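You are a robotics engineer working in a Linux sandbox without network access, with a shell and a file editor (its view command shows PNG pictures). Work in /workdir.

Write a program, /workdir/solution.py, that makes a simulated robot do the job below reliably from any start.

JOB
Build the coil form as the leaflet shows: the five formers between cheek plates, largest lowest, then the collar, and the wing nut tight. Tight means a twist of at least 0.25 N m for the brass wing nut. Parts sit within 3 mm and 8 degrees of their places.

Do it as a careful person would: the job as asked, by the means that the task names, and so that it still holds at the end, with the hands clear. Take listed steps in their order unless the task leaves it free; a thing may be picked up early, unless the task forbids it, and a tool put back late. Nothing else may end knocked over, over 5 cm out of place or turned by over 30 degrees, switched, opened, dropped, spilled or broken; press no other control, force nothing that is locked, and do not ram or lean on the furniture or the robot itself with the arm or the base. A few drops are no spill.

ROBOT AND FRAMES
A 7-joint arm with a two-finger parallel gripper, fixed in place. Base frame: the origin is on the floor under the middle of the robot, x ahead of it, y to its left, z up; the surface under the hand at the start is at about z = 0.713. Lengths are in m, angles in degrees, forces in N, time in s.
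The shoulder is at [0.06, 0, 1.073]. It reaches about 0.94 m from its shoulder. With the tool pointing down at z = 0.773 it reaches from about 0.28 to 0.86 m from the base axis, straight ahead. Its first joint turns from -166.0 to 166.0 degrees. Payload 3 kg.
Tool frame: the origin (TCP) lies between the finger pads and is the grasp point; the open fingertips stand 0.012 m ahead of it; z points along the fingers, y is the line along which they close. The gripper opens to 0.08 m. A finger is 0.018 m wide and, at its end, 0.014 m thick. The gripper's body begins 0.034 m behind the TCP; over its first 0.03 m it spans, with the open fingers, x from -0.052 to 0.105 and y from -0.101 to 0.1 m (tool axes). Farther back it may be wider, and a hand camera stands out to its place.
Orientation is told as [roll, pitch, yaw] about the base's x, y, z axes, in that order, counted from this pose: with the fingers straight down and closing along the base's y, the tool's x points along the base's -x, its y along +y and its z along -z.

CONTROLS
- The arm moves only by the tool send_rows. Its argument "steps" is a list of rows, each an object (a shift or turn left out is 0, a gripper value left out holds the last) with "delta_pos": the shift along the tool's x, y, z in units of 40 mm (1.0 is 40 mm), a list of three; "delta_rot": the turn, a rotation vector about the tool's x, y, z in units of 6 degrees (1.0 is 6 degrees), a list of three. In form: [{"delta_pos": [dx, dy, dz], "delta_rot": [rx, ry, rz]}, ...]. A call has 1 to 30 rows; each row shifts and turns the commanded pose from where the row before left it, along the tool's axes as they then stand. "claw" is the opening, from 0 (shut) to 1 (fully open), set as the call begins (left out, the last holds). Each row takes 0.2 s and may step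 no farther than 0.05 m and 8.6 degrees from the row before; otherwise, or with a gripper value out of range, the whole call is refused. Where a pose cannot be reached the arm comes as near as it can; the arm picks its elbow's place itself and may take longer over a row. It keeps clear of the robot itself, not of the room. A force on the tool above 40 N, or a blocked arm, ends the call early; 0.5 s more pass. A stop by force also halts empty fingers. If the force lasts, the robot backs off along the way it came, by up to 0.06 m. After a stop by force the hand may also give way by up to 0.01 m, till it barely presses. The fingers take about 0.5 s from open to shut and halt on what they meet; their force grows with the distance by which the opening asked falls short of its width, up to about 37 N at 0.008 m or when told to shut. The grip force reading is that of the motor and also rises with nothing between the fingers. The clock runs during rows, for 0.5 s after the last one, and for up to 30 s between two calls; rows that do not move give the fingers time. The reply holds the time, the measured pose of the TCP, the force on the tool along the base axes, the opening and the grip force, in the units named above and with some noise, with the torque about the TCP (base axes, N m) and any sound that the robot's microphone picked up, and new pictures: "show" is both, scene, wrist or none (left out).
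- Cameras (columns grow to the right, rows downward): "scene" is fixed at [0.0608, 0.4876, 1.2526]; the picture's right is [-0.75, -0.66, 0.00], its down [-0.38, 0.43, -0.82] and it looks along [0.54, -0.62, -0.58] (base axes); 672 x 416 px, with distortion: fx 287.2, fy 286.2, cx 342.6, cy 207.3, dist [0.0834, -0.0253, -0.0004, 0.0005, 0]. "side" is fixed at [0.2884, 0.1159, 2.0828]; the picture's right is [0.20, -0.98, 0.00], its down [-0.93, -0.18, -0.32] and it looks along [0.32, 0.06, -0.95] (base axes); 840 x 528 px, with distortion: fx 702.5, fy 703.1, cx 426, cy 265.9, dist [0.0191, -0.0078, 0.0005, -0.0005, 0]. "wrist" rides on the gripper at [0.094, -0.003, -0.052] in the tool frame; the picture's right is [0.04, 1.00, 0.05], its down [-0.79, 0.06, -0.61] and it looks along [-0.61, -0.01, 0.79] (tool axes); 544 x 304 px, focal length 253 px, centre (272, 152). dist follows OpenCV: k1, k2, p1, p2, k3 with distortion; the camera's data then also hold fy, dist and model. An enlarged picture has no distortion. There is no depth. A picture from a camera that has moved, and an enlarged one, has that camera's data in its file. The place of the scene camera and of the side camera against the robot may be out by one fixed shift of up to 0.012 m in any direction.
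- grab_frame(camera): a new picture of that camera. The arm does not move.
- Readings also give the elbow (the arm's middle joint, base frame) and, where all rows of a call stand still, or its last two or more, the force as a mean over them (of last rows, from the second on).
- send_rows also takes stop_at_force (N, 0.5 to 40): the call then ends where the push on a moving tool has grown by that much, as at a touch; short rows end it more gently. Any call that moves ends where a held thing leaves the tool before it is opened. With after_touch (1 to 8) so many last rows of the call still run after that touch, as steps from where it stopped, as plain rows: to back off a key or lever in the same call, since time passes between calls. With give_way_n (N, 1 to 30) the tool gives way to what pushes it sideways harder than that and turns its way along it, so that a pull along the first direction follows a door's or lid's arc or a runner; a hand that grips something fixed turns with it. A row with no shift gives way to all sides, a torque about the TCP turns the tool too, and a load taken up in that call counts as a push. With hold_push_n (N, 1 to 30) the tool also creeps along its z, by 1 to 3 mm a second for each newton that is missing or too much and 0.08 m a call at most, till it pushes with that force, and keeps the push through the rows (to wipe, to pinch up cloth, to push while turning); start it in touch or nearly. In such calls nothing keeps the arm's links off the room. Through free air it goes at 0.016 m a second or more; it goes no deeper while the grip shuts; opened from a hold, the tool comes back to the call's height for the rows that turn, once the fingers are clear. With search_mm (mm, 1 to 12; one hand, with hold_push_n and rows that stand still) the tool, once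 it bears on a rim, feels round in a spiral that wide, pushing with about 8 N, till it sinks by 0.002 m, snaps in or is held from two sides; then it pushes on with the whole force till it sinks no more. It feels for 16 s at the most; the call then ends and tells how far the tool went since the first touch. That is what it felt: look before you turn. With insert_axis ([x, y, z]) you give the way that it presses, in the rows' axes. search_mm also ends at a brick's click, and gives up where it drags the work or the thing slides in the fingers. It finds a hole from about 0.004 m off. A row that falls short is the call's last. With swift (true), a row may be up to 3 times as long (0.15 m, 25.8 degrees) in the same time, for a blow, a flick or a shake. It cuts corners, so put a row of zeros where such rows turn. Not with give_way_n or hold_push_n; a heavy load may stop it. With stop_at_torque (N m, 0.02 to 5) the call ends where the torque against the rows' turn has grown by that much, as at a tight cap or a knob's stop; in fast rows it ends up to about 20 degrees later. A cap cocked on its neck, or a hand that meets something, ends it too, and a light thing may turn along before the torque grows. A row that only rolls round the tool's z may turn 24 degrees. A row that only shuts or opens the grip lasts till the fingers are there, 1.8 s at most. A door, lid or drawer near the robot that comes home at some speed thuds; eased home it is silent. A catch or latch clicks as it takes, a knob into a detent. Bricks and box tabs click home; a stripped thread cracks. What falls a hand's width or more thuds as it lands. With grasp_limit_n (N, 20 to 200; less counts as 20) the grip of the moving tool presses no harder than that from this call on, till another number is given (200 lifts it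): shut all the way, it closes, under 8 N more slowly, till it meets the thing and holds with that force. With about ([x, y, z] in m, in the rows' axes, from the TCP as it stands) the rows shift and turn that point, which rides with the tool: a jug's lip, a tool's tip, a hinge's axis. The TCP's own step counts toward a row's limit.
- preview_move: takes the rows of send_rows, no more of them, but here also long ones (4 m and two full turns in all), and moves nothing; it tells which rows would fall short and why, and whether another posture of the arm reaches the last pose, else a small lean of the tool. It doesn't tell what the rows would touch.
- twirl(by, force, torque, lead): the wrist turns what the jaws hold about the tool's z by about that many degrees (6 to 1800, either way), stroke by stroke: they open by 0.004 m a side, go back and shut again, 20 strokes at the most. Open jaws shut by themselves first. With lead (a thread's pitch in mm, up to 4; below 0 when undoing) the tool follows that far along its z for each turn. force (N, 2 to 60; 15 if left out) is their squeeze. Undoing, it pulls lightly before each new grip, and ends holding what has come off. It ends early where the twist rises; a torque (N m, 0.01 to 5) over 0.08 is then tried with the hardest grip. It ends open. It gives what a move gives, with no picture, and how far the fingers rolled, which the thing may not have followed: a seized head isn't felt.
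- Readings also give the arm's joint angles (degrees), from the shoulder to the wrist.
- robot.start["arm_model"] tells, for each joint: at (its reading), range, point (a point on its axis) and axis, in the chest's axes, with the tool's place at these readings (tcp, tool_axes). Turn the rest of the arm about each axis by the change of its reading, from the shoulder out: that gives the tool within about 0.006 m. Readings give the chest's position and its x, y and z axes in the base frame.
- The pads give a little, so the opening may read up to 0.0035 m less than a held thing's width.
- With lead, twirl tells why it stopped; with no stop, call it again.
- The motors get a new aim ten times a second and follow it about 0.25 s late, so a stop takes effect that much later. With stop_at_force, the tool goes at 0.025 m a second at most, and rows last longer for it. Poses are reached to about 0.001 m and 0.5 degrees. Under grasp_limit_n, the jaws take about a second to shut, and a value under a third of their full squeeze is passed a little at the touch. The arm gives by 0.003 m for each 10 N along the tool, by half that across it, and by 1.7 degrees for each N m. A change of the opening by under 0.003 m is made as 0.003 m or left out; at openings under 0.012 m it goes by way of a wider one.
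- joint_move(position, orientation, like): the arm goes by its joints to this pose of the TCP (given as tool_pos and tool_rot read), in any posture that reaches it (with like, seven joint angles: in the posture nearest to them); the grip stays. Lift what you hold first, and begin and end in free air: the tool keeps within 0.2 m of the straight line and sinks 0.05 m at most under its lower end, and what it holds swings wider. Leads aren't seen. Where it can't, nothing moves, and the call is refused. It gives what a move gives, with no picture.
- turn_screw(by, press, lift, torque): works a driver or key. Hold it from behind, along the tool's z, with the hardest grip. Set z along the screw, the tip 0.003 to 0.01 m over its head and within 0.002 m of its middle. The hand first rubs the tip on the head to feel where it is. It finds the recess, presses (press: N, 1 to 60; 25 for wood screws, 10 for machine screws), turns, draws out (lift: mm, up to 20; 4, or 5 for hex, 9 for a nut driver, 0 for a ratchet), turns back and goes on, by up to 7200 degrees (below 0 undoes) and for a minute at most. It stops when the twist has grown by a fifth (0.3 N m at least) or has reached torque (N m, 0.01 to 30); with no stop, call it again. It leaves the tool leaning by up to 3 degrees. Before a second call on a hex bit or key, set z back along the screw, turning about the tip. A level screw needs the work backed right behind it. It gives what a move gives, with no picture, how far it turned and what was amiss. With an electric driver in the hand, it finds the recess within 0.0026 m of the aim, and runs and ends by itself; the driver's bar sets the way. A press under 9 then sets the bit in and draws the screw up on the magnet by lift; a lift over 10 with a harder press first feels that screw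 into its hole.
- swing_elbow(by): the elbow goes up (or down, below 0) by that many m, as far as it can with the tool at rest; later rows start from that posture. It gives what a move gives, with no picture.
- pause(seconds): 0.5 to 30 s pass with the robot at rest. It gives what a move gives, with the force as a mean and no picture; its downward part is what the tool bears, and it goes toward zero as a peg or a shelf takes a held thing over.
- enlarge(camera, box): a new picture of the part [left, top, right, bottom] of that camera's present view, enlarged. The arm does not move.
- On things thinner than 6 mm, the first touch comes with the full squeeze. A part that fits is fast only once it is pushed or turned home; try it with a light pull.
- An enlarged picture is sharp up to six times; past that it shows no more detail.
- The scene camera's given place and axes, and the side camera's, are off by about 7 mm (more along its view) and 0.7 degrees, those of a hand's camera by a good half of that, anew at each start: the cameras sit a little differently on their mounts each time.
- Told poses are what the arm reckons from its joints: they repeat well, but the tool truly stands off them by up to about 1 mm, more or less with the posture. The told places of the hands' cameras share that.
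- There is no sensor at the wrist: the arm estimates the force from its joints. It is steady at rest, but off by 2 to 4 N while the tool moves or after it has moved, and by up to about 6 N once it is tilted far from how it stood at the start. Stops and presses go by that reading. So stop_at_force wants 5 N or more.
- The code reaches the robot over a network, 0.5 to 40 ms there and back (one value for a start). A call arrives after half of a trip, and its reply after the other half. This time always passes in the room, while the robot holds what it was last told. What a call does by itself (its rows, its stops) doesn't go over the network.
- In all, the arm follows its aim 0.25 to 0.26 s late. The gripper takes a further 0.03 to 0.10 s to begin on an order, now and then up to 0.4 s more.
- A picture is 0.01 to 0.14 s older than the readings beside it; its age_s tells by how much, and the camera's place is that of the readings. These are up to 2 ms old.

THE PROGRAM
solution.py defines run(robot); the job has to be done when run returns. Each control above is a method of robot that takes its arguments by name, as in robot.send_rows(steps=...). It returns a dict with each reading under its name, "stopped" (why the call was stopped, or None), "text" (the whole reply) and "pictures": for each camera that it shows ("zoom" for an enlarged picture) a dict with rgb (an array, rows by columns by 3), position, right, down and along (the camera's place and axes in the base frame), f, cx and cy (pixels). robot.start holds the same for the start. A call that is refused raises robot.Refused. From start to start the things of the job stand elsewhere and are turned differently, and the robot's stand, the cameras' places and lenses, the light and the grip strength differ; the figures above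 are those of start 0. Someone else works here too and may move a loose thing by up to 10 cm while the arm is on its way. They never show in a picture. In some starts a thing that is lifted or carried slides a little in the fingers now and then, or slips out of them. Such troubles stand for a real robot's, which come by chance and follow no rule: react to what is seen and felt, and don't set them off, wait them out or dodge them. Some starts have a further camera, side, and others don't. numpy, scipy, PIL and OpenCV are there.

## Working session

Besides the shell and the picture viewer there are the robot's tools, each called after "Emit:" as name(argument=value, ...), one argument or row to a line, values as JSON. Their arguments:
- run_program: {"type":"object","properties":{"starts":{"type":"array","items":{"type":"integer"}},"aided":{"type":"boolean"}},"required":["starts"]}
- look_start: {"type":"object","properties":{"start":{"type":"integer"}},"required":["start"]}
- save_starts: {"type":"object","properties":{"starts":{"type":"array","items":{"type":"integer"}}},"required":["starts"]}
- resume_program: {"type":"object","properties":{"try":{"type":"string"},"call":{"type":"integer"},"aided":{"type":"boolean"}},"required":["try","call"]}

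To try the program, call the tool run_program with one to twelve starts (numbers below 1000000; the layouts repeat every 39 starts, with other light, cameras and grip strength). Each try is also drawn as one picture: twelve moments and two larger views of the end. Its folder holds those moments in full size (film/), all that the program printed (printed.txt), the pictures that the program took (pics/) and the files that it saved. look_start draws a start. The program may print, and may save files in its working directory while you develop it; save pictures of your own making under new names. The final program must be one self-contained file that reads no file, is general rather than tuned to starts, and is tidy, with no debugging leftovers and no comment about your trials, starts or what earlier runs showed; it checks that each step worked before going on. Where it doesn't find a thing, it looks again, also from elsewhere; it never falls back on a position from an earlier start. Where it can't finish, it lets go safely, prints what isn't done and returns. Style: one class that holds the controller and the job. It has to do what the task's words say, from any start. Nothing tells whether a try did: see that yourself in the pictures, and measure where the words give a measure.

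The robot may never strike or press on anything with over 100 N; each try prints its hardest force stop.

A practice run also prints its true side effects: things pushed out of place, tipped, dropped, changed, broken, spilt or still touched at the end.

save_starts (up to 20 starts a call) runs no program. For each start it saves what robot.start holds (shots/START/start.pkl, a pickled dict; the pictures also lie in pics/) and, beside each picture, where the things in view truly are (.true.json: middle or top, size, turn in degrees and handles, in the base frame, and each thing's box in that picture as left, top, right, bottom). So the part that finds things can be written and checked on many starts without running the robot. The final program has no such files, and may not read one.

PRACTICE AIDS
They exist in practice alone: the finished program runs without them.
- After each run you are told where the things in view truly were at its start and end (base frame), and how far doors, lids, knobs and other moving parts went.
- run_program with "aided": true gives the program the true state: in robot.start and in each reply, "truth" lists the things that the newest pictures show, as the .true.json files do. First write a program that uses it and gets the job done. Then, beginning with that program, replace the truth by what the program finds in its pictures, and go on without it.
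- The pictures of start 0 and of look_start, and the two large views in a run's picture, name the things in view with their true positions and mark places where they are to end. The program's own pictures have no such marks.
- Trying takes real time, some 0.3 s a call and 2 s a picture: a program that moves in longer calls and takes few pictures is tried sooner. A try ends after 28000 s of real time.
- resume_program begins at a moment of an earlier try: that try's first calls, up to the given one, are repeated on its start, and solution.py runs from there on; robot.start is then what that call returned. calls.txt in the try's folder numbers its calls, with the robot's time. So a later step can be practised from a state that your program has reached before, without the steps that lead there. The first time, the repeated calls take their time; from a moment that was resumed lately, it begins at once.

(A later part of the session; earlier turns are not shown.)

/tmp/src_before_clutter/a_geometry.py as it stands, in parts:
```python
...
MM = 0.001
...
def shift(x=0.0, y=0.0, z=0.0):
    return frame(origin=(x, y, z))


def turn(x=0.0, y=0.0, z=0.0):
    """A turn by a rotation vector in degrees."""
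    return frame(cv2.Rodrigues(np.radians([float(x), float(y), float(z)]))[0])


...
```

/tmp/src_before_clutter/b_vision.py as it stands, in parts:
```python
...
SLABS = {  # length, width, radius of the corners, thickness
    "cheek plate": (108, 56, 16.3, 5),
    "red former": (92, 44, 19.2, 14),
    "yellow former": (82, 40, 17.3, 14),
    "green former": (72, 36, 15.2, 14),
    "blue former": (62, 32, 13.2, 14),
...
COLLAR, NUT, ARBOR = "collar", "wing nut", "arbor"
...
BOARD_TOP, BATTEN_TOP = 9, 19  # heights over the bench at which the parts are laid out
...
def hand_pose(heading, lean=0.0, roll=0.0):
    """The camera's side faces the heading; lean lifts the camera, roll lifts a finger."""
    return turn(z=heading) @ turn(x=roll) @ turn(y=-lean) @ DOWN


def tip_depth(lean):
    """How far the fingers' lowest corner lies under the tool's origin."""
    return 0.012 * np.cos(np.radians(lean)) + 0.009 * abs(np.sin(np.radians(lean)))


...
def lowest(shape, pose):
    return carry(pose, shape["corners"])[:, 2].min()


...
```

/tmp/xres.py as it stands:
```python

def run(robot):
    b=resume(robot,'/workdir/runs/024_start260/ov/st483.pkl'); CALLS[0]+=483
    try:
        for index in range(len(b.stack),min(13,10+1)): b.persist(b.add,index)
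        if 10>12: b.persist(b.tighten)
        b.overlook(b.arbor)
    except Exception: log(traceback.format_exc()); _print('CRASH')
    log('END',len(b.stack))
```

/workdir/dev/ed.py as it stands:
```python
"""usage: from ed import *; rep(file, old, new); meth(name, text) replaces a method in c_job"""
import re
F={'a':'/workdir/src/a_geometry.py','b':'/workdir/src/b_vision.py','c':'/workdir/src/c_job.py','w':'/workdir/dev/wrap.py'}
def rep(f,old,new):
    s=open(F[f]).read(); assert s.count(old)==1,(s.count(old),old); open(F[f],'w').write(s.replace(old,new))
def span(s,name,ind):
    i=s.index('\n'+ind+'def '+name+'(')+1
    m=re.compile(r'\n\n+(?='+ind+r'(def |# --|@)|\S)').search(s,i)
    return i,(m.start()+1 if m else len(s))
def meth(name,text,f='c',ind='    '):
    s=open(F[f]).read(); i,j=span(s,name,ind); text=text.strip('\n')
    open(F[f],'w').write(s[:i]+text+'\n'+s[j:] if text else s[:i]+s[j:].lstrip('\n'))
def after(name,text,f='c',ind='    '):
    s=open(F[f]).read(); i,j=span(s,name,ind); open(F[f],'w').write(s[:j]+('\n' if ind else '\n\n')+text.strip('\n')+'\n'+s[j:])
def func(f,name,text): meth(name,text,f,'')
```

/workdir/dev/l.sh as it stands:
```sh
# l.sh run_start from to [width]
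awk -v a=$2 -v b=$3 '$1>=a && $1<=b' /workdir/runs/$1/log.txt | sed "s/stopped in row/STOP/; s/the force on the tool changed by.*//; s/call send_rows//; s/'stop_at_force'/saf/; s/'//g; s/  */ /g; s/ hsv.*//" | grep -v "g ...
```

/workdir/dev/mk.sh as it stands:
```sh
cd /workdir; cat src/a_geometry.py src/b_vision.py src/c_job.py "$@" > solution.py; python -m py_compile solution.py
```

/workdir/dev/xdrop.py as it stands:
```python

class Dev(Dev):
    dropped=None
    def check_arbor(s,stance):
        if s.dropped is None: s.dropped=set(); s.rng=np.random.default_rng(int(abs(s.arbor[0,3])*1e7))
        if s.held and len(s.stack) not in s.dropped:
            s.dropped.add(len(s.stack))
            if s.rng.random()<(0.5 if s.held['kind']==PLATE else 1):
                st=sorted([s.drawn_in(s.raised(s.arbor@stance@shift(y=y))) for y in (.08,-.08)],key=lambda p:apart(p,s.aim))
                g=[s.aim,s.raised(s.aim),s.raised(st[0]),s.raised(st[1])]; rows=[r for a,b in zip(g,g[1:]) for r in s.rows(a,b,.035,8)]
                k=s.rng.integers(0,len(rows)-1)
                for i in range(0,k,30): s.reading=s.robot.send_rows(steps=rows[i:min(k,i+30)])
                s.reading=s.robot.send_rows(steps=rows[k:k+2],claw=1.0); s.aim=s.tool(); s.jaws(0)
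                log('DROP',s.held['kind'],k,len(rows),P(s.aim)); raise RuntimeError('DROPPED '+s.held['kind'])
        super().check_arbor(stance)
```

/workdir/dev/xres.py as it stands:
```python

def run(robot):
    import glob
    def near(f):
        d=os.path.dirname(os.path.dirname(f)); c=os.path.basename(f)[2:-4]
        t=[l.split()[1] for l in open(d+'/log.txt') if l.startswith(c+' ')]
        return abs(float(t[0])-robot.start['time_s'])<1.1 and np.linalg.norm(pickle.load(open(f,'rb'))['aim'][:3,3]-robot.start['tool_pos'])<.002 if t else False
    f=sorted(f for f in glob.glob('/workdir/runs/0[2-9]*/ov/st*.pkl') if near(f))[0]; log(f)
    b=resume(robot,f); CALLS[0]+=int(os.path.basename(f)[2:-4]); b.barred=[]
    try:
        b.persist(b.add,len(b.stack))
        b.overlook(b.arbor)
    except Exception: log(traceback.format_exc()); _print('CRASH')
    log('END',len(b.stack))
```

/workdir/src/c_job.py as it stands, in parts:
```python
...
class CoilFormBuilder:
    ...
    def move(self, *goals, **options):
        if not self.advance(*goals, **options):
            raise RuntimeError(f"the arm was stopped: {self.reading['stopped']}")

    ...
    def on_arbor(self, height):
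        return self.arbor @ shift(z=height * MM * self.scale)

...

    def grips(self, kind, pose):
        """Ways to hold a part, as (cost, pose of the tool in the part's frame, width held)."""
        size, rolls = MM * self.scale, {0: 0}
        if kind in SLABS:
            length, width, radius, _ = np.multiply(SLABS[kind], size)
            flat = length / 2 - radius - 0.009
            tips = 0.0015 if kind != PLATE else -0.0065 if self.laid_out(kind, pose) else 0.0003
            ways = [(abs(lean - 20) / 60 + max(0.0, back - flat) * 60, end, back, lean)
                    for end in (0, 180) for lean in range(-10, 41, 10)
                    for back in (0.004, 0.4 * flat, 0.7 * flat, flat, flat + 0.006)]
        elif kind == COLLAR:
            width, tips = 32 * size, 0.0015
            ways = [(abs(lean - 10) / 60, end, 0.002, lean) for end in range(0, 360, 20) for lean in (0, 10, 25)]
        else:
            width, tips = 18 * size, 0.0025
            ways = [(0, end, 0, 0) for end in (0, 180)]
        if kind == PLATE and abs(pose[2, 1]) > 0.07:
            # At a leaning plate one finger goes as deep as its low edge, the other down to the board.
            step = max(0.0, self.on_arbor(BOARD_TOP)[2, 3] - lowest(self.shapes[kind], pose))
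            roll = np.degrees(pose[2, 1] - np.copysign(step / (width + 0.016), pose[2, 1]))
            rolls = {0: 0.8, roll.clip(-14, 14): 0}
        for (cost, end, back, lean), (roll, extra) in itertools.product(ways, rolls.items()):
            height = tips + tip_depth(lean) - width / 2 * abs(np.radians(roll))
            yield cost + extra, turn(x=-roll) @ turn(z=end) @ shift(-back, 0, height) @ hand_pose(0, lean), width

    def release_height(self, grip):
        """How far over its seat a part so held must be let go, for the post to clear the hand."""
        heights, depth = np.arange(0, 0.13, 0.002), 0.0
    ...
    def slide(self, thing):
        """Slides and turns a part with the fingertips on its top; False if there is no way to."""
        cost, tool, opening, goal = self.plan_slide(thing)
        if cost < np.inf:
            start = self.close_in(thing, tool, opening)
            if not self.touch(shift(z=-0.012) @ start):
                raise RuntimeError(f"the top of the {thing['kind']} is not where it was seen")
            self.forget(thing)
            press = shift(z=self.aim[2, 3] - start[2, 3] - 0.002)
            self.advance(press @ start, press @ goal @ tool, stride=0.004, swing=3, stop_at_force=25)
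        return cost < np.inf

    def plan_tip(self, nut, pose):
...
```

```bash
cd /workdir && sh dev/l.sh 026_start222 597 660 210 | grep -v " fit "; echo; sh dev/l.sh 028_start219 858 905 210; ls runs/026_start222/ov runs/028_start219/ov | tr '\n' ' '
```

```text
598 747 ADD 8 cheek plate real 592 cpu 1
600 750 survey [221.9 451.5] missing {}
603 751 drag 4.52 [222.2 451.4 711.2] y104.7 t0.0 to [196.8 380.8 711.2] y124.7 t0.0 tool [ 0.9 13.4 16.8] y-74.7 t180.0 0.063254432555206 12.1s
605 772 {saf: 12} [209.2 449.2 771.9] F [-1.4, 0.4, 2.0] Tz 0.01 w 0.0629 q7 44.9 
607 775 {saf: 12} [210.1 449.1 745.9] F [-1.8, 1.3, 1.9] Tz -0.08 w 0.0629 q7 35.9 
609 778 {saf: 7.0} [209.9 447.8 728.6] F [-1.1, -0.5, 2.1] Tz 0.05 w 0.0629 q7 35.1 STOP 7: 
610 783 {saf: 25} [185.1 373.9 725.6] F [-1.0, -0.2, 0.5] Tz -0.01 w 0.0629 q7 30.0 
614 786 survey [223.7 511.2] missing {}
617 788 drag 4.65 [211.5 492.5 713.7] y92.5 t4.3 to [176.4 558.8 713.7] y92.5 t4.3 tool [ 1.3 1.7 19.7] y57.6 t135.7 0.07 2.2s
619 800 {saf: 12} [210.3 493.1 778.1] F [-2.3, -0.1, 0.5] Tz 0.14 w 0.0699 q7 -27.2 
621 802 {saf: 12} [209.9 491.9 751.4] F [-0.3, 0.0, 1.4] Tz 0.17 w 0.0699 q7 -25.1 
623 805 {saf: 7.0} [210.9 492.4 735.3] F [-1.6, -0.4, 1.2] Tz 0.19 w 0.0699 q7 -24.1 STOP 7: 
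624 810 {saf: 25} [175.8 558.9 733.8] F [-0.6, -1.5, 2.2] Tz 0.18 w 0.0696 q7 -27.9 
627 815 survey [212.4 424.7] missing {}
630 817 drag 2.41 [211.9 424.8 706.4] y113.1 t0.0 to [171.2 405.6 706.4] y113.1 t0.0 tool [-1.1 -1.4 19.7] y51.9 t150.0 0.06296421083036302 4.3s
632 831 {saf: 12} [213.6 423.9 772. ] F [-1.8, 0.2, 1.5] Tz -0.04 w 0.0629 q7 -30.4 
634 834 {saf: 12} [214.6 423.4 744.5] F [-2.2, -0.4, 1.4] Tz 0.14 w 0.0629 q7 -26.8 
639 840 {saf: 7.0} [214.3 424.6 725.4] F [-0.7, 1.0, 0.0] Tz -0.07 w 0.0629 q7 -24.5 STOP 8: 
640 843 {saf: 25} [173.6 404.4 725.2] F [-0.2, 0.1, 4.2] Tz -0.02 w 0.0629 q7 -19.3 
643 848 survey [209.6 527.5] missing {}
646 850 drag 3.36 [209.4 527.9 712.5] y92.8 t9.9 to [199. 522. 712.5] y92.8 t9.9 tool [ 1. 1. 19.7] y87.2 t140.5 0.07 4.5s
648 865 {saf: 12} [212.3 527.7 776.6] F [-1.8, -1.0, 0.3] Tz 0.25 w 0.0699 q7 -44.4 
650 868 {saf: 12} [212.5 528. 749.6] F [-1.6, -0.9, 1.8] Tz 0.13 w 0.0699 q7 -41.6 
653 871 {saf: 7.0} [211.3 528.4 733.5] F [-2.4, 0.2, 0.8] Tz -0.04 w 0.0699 q7 -39.8 STOP 8: 
654 873 {saf: 25} [202.7 521.2 733.7] F [-0.4, 0.6, 5.5] Tz -0.09 w 0.0699 q7 -38.8 
655 874 {claw: 1.0} [202.5 520.5 733.8] F [-1.2, 0.0, 1.1] Tz 0.0 w 0.0773 q7 -38.6 STOP 2: the force on the tool passed its limit at 40 N (the readings are from after the stop); the commanded pose is now the m
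655 874 PRINT Trying again: the arm was stopped: STOP 2: the force on the tool passed its limit at 40 N (the readings are from after the stop); the commanded pose is now the measured one.
657 876 ADD 8 cheek plate real 731 cpu 30
660 881 survey [171.6 406.4] missing {}

859 1144 ADD 11 collar real 858 cpu 1
865 1147 fit 1 check_arbor arbor 0.87 d [-0.2 0. -0. ] [-0. -0. -0.1] 
866 1147 fit 2 accept collar 0.00 d [0. 0. 0.] [ 0. 0. -0.] 
867 1147 fit 3 trace_part collar 0.00 d [0. 0. 0.] [ 0. 0. -0.] 
868 1147 fit 4 trace_part collar 0.00 d [0. 0. 0.] [ 0. 0. -0.] 
869 1147 fit 5 trace_part collar 0.94 d [ 31.8 -28.9 -0. ] [-0. -0. 1.8] share 1.00
871 1151 survey [442.3 505.7] missing {}
872 1151 fit 6 confirm collar 0.95 d [-0.1 -0. -0. ] [-0. 0. 2.8] share 1.00
874 1153 fit 7 confirm collar 0.95 d [-0.2 0. -0. ] [0. 0. 2.4] share 1.00
874 1153 drag 3.94 [442. 505.7 843.4] y0.0 t0.0 to [487.2 565.6 843.4] y0.0 t0.0 tool [-0. -0. 24.7] y-180.0 t180.0 0.012 7.8s
876 1169 {saf: 12} [442.4 505.9 912.8] F [1.5, 0.1, -1.9] Tz -0.03 w 0.0122 q7 -125.5 
877 1169 fit 8 confirm collar 0.90 d [ 0.7 0.2 -0. ] [ 0. -0. 0.6] share 1.00
878 1171 {saf: 12} [443.1 505.7 885.6] F [1.4, 1.2, 0.7] Tz 0.02 w 0.0122 q7 -125.3 
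880 1175 {saf: 7.0} [443.5 506.1 866. ] F [1.5, -0.1, 2.5] Tz 0.04 w 0.0122 q7 -125.1 STOP 9: 
881 1180 {saf: 25} [486.1 564.5 863.4] F [-0.6, 0.7, 0.2] Tz 0.02 w 0.0122 q7 -124.7 
884 1184 fit 9 survey collar 0.88 d [ 1.2 0.2 -0. ] [ 0. 0. -3.6] share 1.00
884 1184 survey [442.7 505.9] missing {}
886 1187 survey [554.9 614.1] missing {}
887 1187 fit 10 confirm collar 0.96 d [ 2.5 2.6 -0. ] [ 0. -0. 2.7] share 1.00
889 1189 fit 11 confirm collar 0.96 d [ 2.1 2.1 -8.4] [ 0. -0. -18.1] share 1.00
889 1189 grasp collar [559.5 618.8 713.8] y-0.0 t0.0 tool [-1.5 -1.3 14.9] y-140.0 t170.0 open 12.0 fall 0 [ 689.1 2.6 39.9 -167. ]
891 1201 {saf: 12} [558.3 618.6 774.4] F [0.2, -1.7, 1.2] Tz 0.05 w 0.0445 q7 -161.3 
892 1201 fit 12 confirm collar 0.88 d [ 0.6 0.2 -0. ] [ 0. -0. 5.6] share 1.00
893 1203 {saf: 12} [559.9 619.9 761. ] F [-0.4, -1.0, -0.4] Tz 0.01 w 0.0445 q7 -161.7 STOP 8: the force on the tool passed its limit at 40 N (the readings are from after the stop); the commanded pose is now th
893 1203 PRINT Trying again: something is in the way over the collar.
895 1205 ADD 11 collar real 936 cpu 12
897 1211 survey [560.1 619. ] missing {}
898 1211 fit 13 confirm collar 0.96 d [-0.5 -0.3 -0. ] [ 0. -0. 3.9] share 1.00
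900 1212 fit 14 confirm collar 0.96 d [-0.1 -0.1 -0. ] [ 0. -0. 3.9] share 1.00
900 1212 grasp collar [559.4 618.6 713.8] y0.0 t0.0 tool [-1. -1.7 14.9] y-120.0 t170.0 open 12.0 fall 0 [ 688.7 2.5 39.7 -191. ]
902 1225 {saf: 12} [558.6 617.7 774.6] F [0.7, -0.8, 0.6] Tz 0.04 w 0.0445 q7 -183.9 
903 1225 fit 15 confirm collar 0.91 d [ 0.5 0.1 -0. ] [0. 0. 4.6] share 1.00
904 1228 {saf: 12} [559.4 617.6 746.9] F [0.5, -1.0, 0.0] Tz 0.11 w 0.0445 q7 -184.0 
runs/026_start222/ov: 001_confirm_cheek.jpg 002_confirm_cheek.jpg 003_confirm_cheek.jpg 004_confirm_cheek.jpg 005_survey_cheek.jpg 006_confirm_cheek.jpg 007_confirm_cheek.jpg 008_confirm_cheek.jpg 009_survey_cheek.jpg 010_confirm_cheek.jpg 011_confirm_cheek.jpg 012_confirm_cheek.jpg 013_survey_cheek.jpg 014_confirm_cheek.jpg 015_confirm_cheek.jpg 016_confirm_cheek.jpg 017_survey_cheek.jpg 018_confirm_cheek.jpg 019_confirm_cheek.jpg 020_confirm_cheek.jpg 021_check_arbor_arbor.jpg 022.pkl 022_measure_grip_cheek.jpg 023.pkl 023_measure_grip_cheek.jpg 024_accept_cheek.jpg st598.pkl st657.pkl  runs/028_start219/ov: 001_check_arbor_arbor.jpg 002.pkl 002_accept_collar.jpg 003.pkl 003_trace_part_collar.jpg 004.pkl 004_trace_part_collar.jpg 005_trace_part_collar.jpg 006_confirm_collar.jpg 007_confirm_collar.jpg 008_confirm_collar.jpg 009_survey_collar.jpg 010_confirm_collar.jpg 011_confirm_collar.jpg 012_confirm_collar.jpg 013_confirm_collar.jpg 014_confirm_collar.jpg 015_confirm_collar.jpg 016_check_arbor_arbor.jpg 017.pkl 017_measure_grip_collar.jpg 018_accept_collar.jpg st859.pkl st895.pkl 
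```

```bash
cd /workdir/dev && python - <<'E'
from ed import *
meth('grips','''
    def grips(self, kind, pose):
        """Ways to hold a part, as (cost, pose of the tool in the part's frame, width held)."""
        size, rolls, laid_out = MM * self.scale, {0: 0}, self.laid_out(kind, pose)
        tips = 0.0015 if laid_out and kind != NUT else 0.0025  # their height over the part's underside
        if kind in SLABS:
            length, width, radius, _ = np.multiply(SLABS[kind], size)
            flat = length / 2 - radius - 0.009
            ways = [(abs(lean - 20) / 60 + max(0.0, back - flat) * 60, end, back, lean)
                    for end in (0, 180) for lean in range(-10, 41, 10)
                    for back in (0.004, 0.4 * flat, 0.7 * flat, flat, flat + 0.006)]
        elif kind == COLLAR:
            width = 32 * size
            ways = [(abs(lean - 10) / 60, end, 0.002, lean) for end in range(0, 360, 20) for lean in (0, 10, 25)]
        else:
            width, ways = 18 * size, [(0, end, 0, 0) for end in (0, 180)]
        if kind == PLATE:
            tips = -0.0065 if laid_out else 0.0003
        if kind == PLATE and abs(pose[2, 1]) > 0.07:
            # At a leaning plate one finger goes as deep as its low edge, the other down to the board.
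            step = max(0.0, self.on_arbor(BOARD_TOP)[2, 3] - lowest(self.shapes[kind], pose))
            roll = np.degrees(pose[2, 1] - np.copysign(step / (width + 0.016), pose[2, 1]))
            rolls = {0: 0.8, roll.clip(-14, 14): 0}
        for (cost, end, back, lean), (roll, extra) in itertools.product(ways, rolls.items()):
            height = tips + tip_depth(lean) - width / 2 * abs(np.radians(roll))
            yield cost + extra, turn(x=-roll) @ turn(z=end) @ shift(-back, 0, height) @ hand_pose(0, lean), width
''')
rep('c','''stride=0.004, swing=3, stop_at_force=25)
''','''stride=0.004, swing=3, stop_at_force=25)
            self.move(shift(z=0.02) @ self.aim)
''')
E
cd .. && sh dev/mk.sh dev/wrap.py dev/xres.py; grep -h -B3 "slipped" runs/02[14]_*/log.txt | grep -v PRINT | grep "left the tool\|w 0.0 " | cut -c1-90; for d in runs/02[14]_*; do grep -h " grasp \|slipped" $d/log.txt | grep -B1 slipped | cut -c1-70; done
```

```text
196 218   call send_rows {'stop_at_force': 12} [722.6 277.8 768.6] F [-1.9, -2.2, -3.5] Tz
167 177   call send_rows {} [559.6 299.5 899.3] F [-0.6, 0.0, 0.1] Tz 0.12 w 0.0 q7 22.3 s
355 414   call send_rows {} [610.3 -33.2 901. ] F [1.7, -1.4, 1.3] Tz 0.11 w 0.0 q7 23.5 h
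254 280   call send_rows {'stop_at_force': 12} [281.  677.5 758.2] F [0.7, -0.8, -1.3] Tz 
511 597   call send_rows {} [339.7 739.5 888.9] F [1.2, -2.4, 0.9] Tz 0.25 w 0.0 q7 -76.5 
187 195   call send_rows {} [388.1 629.2 907.4] F [-0.6, -0.9, 1.1] Tz 0.01 w 0.0 q7 -137.
376 416   call send_rows {} [591.1 206.1 888.9] F [0.4, 1.0, 1.2] Tz 0.0 w 0.0 q7 13.7 hea
154 162   call send_rows {} [626.4 383.9 836.8] F [-0.6, -0.2, 0.6] Tz -0.08 w 0.0 q7 -155
208 216   call send_rows {} [619.7 380.1 857.8] F [-1.7, -0.4, 2.3] Tz -0.15 w 0.0 q7 -154
138 148   call send_rows {} [740.5 344.6 837.8] F [-2.6, 1.2, 1.8] Tz -0.07 w 0.0 q7 -160.
396 546   call send_rows {} [ 89.9 296.5 846.1] F [0.4, 1.7, -2.3] Tz -0.02 w 0.0 q7 -161.
87 78   call send_rows {'stop_at_force': 12} [ 28.2 624.  754.6] F [0.0, -0.4, 0.3] Tz 0.0
141 155   call send_rows {} [683.4 422.5 877. ] F [-0.6, 0.3, -1.9] Tz -0.01 w 0.0 q7 -177
297 387   call send_rows {} [523.8 522.2 902.7] F [0.4, 0.4, -3.2] Tz -0.1 w 0.0 q7 -47.9 
397 524   call send_rows {'stop_at_force': 12} [647.8 335.4 765.3] F [-1.2, 1.3, -1.1] Tz 
426 566   call send_rows {} [570.8 422.3 901.3] F [-0.7, 1.0, 1.2] Tz 0.03 w 0.0 q7 49.3 h
544 709   call send_rows {} [618.  309.  880.9] F [0.1, 0.3, -0.6] Tz -0.03 w 0.0 q7 -164.
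238 285   call send_rows {'stop_at_force': 12} [326.8 393.6 750. ] F [0.6, 1.6, -2.8] Tz -
470 592   call send_rows {'stop_at_force': 12} [448.4 458.2 749.8] F [0.6, 2.2, -2.5] Tz -
185 197  grasp yellow former [728.4 285.6 727. ] y52.3 t0.0 tool [-9.2
196 218 PRINT Trying again: the yellow former slipped out of the finge
159 161  grasp cheek plate [536.5 298.  727.8] y10.2 t0.1 tool [20.6 -
167 177 PRINT Trying again: the cheek plate slipped out of the fingers
--
344 394  grasp blue former [ 650.9 -311.5  717.6] y171.3 t0.0 tool [-4
355 414 PRINT Trying again: the blue former slipped out of the fingers
246 266  grasp cheek plate [258.5 662.7 726. ] y33.6 t0.0 tool [27.1 -
254 280 PRINT Trying again: the cheek plate slipped out of the fingers
--
499 574  grasp cheek plate [320.9 797.1 726. ] y19.4 t0.0 tool [-27.1 
511 597 PRINT Trying again: the cheek plate slipped out of the fingers
177 175  grasp cheek plate [408.5 648.  737.7] y28.5 t0.0 tool [-29.  
187 195 PRINT Trying again: the cheek plate slipped out of the fingers
364 397  grasp cheek plate [577.8 246.2 722.2] y7.7 t0.1 tool [ 4.  -0
376 416 PRINT Trying again: the cheek plate slipped out of the fingers
145 139  grasp red former [647.3 395.3 713.5] y26.5 t0.1 tool [-24.7  
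154 162 PRINT Trying again: the red former slipped out of the fingers.
199 193  grasp red former [641.7 391.2 713.5] y25.9 t0.1 tool [-24.7  
208 216 PRINT Trying again: the red former slipped out of the fingers.
125 122  grasp red former [762.7 353.1 710.9] y22.1 t0.1 tool [-23.9  
138 148 PRINT Trying again: the red former slipped out of the fingers.
384 519  grasp cheek plate [ 97.8 326.9 722. ] y77.2 t0.0 tool [-30.9 
396 546 PRINT Trying again: the cheek plate slipped out of the fingers
79 60  grasp cheek plate [ 19.  598.9 723.7] y66.9 t0.1 tool [27.1 -0.
87 78 PRINT Trying again: the cheek plate slipped out of the fingers.
132 132  grasp red former [700.4 439.3 724.8] y43.6 t0.1 tool [-22.9  
141 155 PRINT Trying again: the red former slipped out of the fingers.
--
287 362  grasp green former [570.9 517.  724.7] y175.8 t0.0 tool [ 4. 
297 387 PRINT Trying again: the green former slipped out of the finger
--
387 502  grasp blue former [646.2 339.3 724.7] y101.3 t0.0 tool [-4.  
397 524 PRINT Trying again: the blue former slipped out of the fingers
417 543  grasp blue former [652.5 333.6 724.9] y98.6 t0.0 tool [-4.   
426 566 PRINT Trying again: the blue former slipped out of the fingers
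531 682  grasp wing nut [628.1 304.1 710.9] y20.8 t0.0 tool [ 0.   0. 
544 709 PRINT Trying again: the wing nut slipped out of the fingers.
230 266  grasp cheek plate [317.  372.6 718. ] y64.2 t0.0 tool [21.5 -
238 285 PRINT Trying again: the cheek plate slipped out of the fingers
--
458 570  grasp cheek plate [445.5 454.8 718.3] y50.3 t0.0 tool [ 4.  -
470 592 PRINT Trying again: the cheek plate slipped out of the fingers
```

Emit:
resume_program(
  try="023_start219",
  call=858,
  aided=true,
)

```text
start 219: the program ran to its end; ended at 1188 s after 42 calls; force stops 0; side effects: none; picture: runs/029_start219/film.png
truly, at the start (base frame, m): former arbor middle [0.411, 0.534, 0.787], turned 43.0 degrees; brown cheek plate middle [0.019, 0.703, 0.735], turned -33.0 degrees; red coil former middle [0.522, 0.35, 0.728], turned -59.0 degrees; brown cheek plate middle [0.094, 0.665, 0.735], turned 164.0 degrees; yellow coil former middle [0.631, 0.356, 0.728], turned -62.0 degrees; brown cheek plate middle [0.175, 0.63, 0.735], turned -47.0 degrees; green coil former middle [0.551, 0.447, 0.728], turned 77.0 degrees; brown cheek plate middle [0.072, 0.814, 0.735], turned -176.0 degrees; blue coil former middle [0.524, 0.265, 0.728], turned -138.0 degrees; brown cheek plate middle [0.154, 0.776, 0.735], turned 152.0 degrees; white coil former middle [0.448, 0.378, 0.728], turned -176.0 degrees; brown cheek plate middle [0.235, 0.738, 0.735], turned -57.0 degrees; clamp collar middle [0.394, 0.319, 0.727], turned -164.0 degrees; brass wing nut middle [0.459, 0.247, 0.732], turned 75.0 degrees; former board middle [0.527, 0.354, 0.717], turned -49.0 degrees
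truly, at the end (base frame, m): former arbor middle [0.411, 0.534, 0.787], turned 43.0 degrees; brown cheek plate middle [0.411, 0.534, 0.764], turned -138.0 degrees; brown cheek plate middle [0.411, 0.534, 0.783], turned -138.0 degrees; brown cheek plate middle [0.411, 0.534, 0.746], turned 42.0 degrees; brown cheek plate middle [0.411, 0.534, 0.802], turned 43.0 degrees; brown cheek plate middle [0.411, 0.534, 0.84], turned 43.0 degrees; brown cheek plate middle [0.411, 0.534, 0.821], turned 43.0 degrees; clamp collar middle [0.411, 0.534, 0.848], turned 154.0 degrees; former board middle [0.527, 0.354, 0.717], turned -49.0 degrees; coil form leaflet middle [0.602, 0.731, 0.842], turned -42.0 degrees; cheek board middle [0.126, 0.723, 0.723], turned -26.0 degrees
```

Emit:
resume_program(
  try="023_start217",
  call=940,
  aided=true,
)

```text
start 217: the program ran to its end; ended at 1323 s after 88 calls; force stops 0; side effects: none; picture: runs/030_start217/film.png
truly, at the start (base frame, m): former arbor middle [0.36, 0.513, 0.781], turned 78.0 degrees; brown cheek plate middle [0.017, 0.759, 0.725], turned 80.0 degrees; red coil former middle [0.648, 0.394, 0.72], turned -63.0 degrees; brown cheek plate middle [0.06, 0.677, 0.725], turned -74.0 degrees; yellow coil former middle [0.539, 0.381, 0.72], turned -62.0 degrees; brown cheek plate middle [0.091, 0.596, 0.725], turned -54.0 degrees; green coil former middle [0.525, 0.481, 0.72], turned 1.0 degrees; brown cheek plate middle [0.155, 0.826, 0.725], turned 107.0 degrees; blue coil former middle [0.564, 0.282, 0.72], turned 71.0 degrees; brown cheek plate middle [0.192, 0.733, 0.725], turned 117.0 degrees; white coil former middle [0.485, 0.406, 0.72], turned -58.0 degrees; brown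 cheek plate middle [0.22, 0.656, 0.725], turned -65.0 degrees; clamp collar middle [0.421, 0.33, 0.719], turned 148.0 degrees; brass wing nut middle [0.523, 0.248, 0.724], turned 96.0 degrees; former board middle [0.55, 0.363, 0.709], turned -41.0 degrees
truly, at the end (base frame, m): former arbor middle [0.36, 0.513, 0.781], turned 78.0 degrees; brown cheek plate middle [0.36, 0.513, 0.757], turned 78.0 degrees; red coil former middle [0.36, 0.513, 0.748], turned 77.0 degrees; brown cheek plate middle [0.36, 0.512, 0.777], turned 78.0 degrees; yellow coil former middle [0.36, 0.513, 0.767], turned -102.0 degrees; brown cheek plate middle [0.36, 0.513, 0.816], turned 79.0 degrees; green coil former middle [0.36, 0.513, 0.787], turned 79.0 degrees; brown cheek plate middle [0.36, 0.513, 0.796], turned -102.0 degrees; blue coil former middle [0.36, 0.512, 0.806], turned 78.0 degrees; brown cheek plate middle [0.36, 0.513, 0.738], turned -102.0 degrees; white coil former middle [0.36, 0.513, 0.826], turned -101.0 degrees; brown cheek plate middle [0.36, 0.513, 0.836], turned -101.0 degrees; clamp collar middle [0.421, 0.33, 0.719], turned 148.0 degrees; brass wing nut middle [0.523, 0.248, 0.724], turned 96.0 degrees; former board middle [0.55, 0.363, 0.709], turned -41.0 degrees; coil form leaflet middle [0.599, 0.711, 0.828], turned -44.0 degrees
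```

Emit:
resume_program(
  try="023_start215",
  call=922,
  aided=true,
)

```text
start 215: the program ran to its end; ended at 1201 s after 35 calls; force stops 0; side effects: none; picture: runs/031_start215/film.png
truly, at the start (base frame, m): former arbor middle [0.344, 0.478, 0.787], turned 107.0 degrees; brown cheek plate middle [-0.024, 0.712, 0.737], turned -19.0 degrees; red coil former middle [0.653, 0.363, 0.733], turned 10.0 degrees; brown cheek plate middle [0.04, 0.652, 0.737], turned 142.0 degrees; yellow coil former middle [0.534, 0.352, 0.733], turned -80.0 degrees; brown cheek plate middle [0.102, 0.592, 0.737], turned -78.0 degrees; green coil former middle [0.594, 0.48, 0.733], turned 138.0 degrees; brown cheek plate middle [0.073, 0.818, 0.737], turned 156.0 degrees; blue coil former middle [0.555, 0.291, 0.733], turned -158.0 degrees; brown cheek plate middle [0.14, 0.751, 0.737], turned -69.0 degrees; white coil former middle [0.495, 0.416, 0.733], turned -150.0 degrees; brown cheek plate middle [0.203, 0.686, 0.737], turned 144.0 degrees; clamp collar middle [0.425, 0.334, 0.732], turned 55.0 degrees; brass wing nut middle [0.479, 0.264, 0.737], turned -90.0 degrees
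truly, at the end (base frame, m): former arbor middle [0.344, 0.478, 0.787], turned 107.0 degrees; brown cheek plate middle [0.344, 0.478, 0.8], turned 107.0 degrees; red coil former middle [0.344, 0.479, 0.756], turned 107.0 degrees; brown cheek plate middle [0.374, 0.397, 0.727], turned 118.0 degrees; yellow coil former middle [0.344, 0.478, 0.774], turned 107.0 degrees; brown cheek plate middle [0.344, 0.479, 0.748], turned -74.0 degrees; green coil former middle [0.344, 0.478, 0.791], turned 107.0 degrees; brown cheek plate middle [0.344, 0.479, 0.818], turned -73.0 degrees; blue coil former middle [0.344, 0.478, 0.809], turned -73.0 degrees; brown cheek plate middle [0.344, 0.479, 0.765], turned 107.0 degrees; white coil former middle [0.495, 0.416, 0.733], turned -150.0 degrees; brown cheek plate middle [0.344, 0.478, 0.783], turned 106.0 degrees; clamp collar middle [0.425, 0.334, 0.732], turned 55.0 degrees; brass wing nut middle [0.48, 0.264, 0.737], turned -90.0 degrees; former board middle [0.551, 0.372, 0.722], turned -56.0 degrees; coil form leaflet middle [0.603, 0.732, 0.85], turned -45.0 degrees
```

```bash
cd /workdir && sed -i 's/,s.raised(st\[0\]),s.raised(st\[1\])\]/,s.raised(st[0])]/' dev/xdrop.py && sh dev/mk.sh dev/wrap.py dev/xdrop.py && cp -r src /tmp/src_run032
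```

```text
(no output)
```

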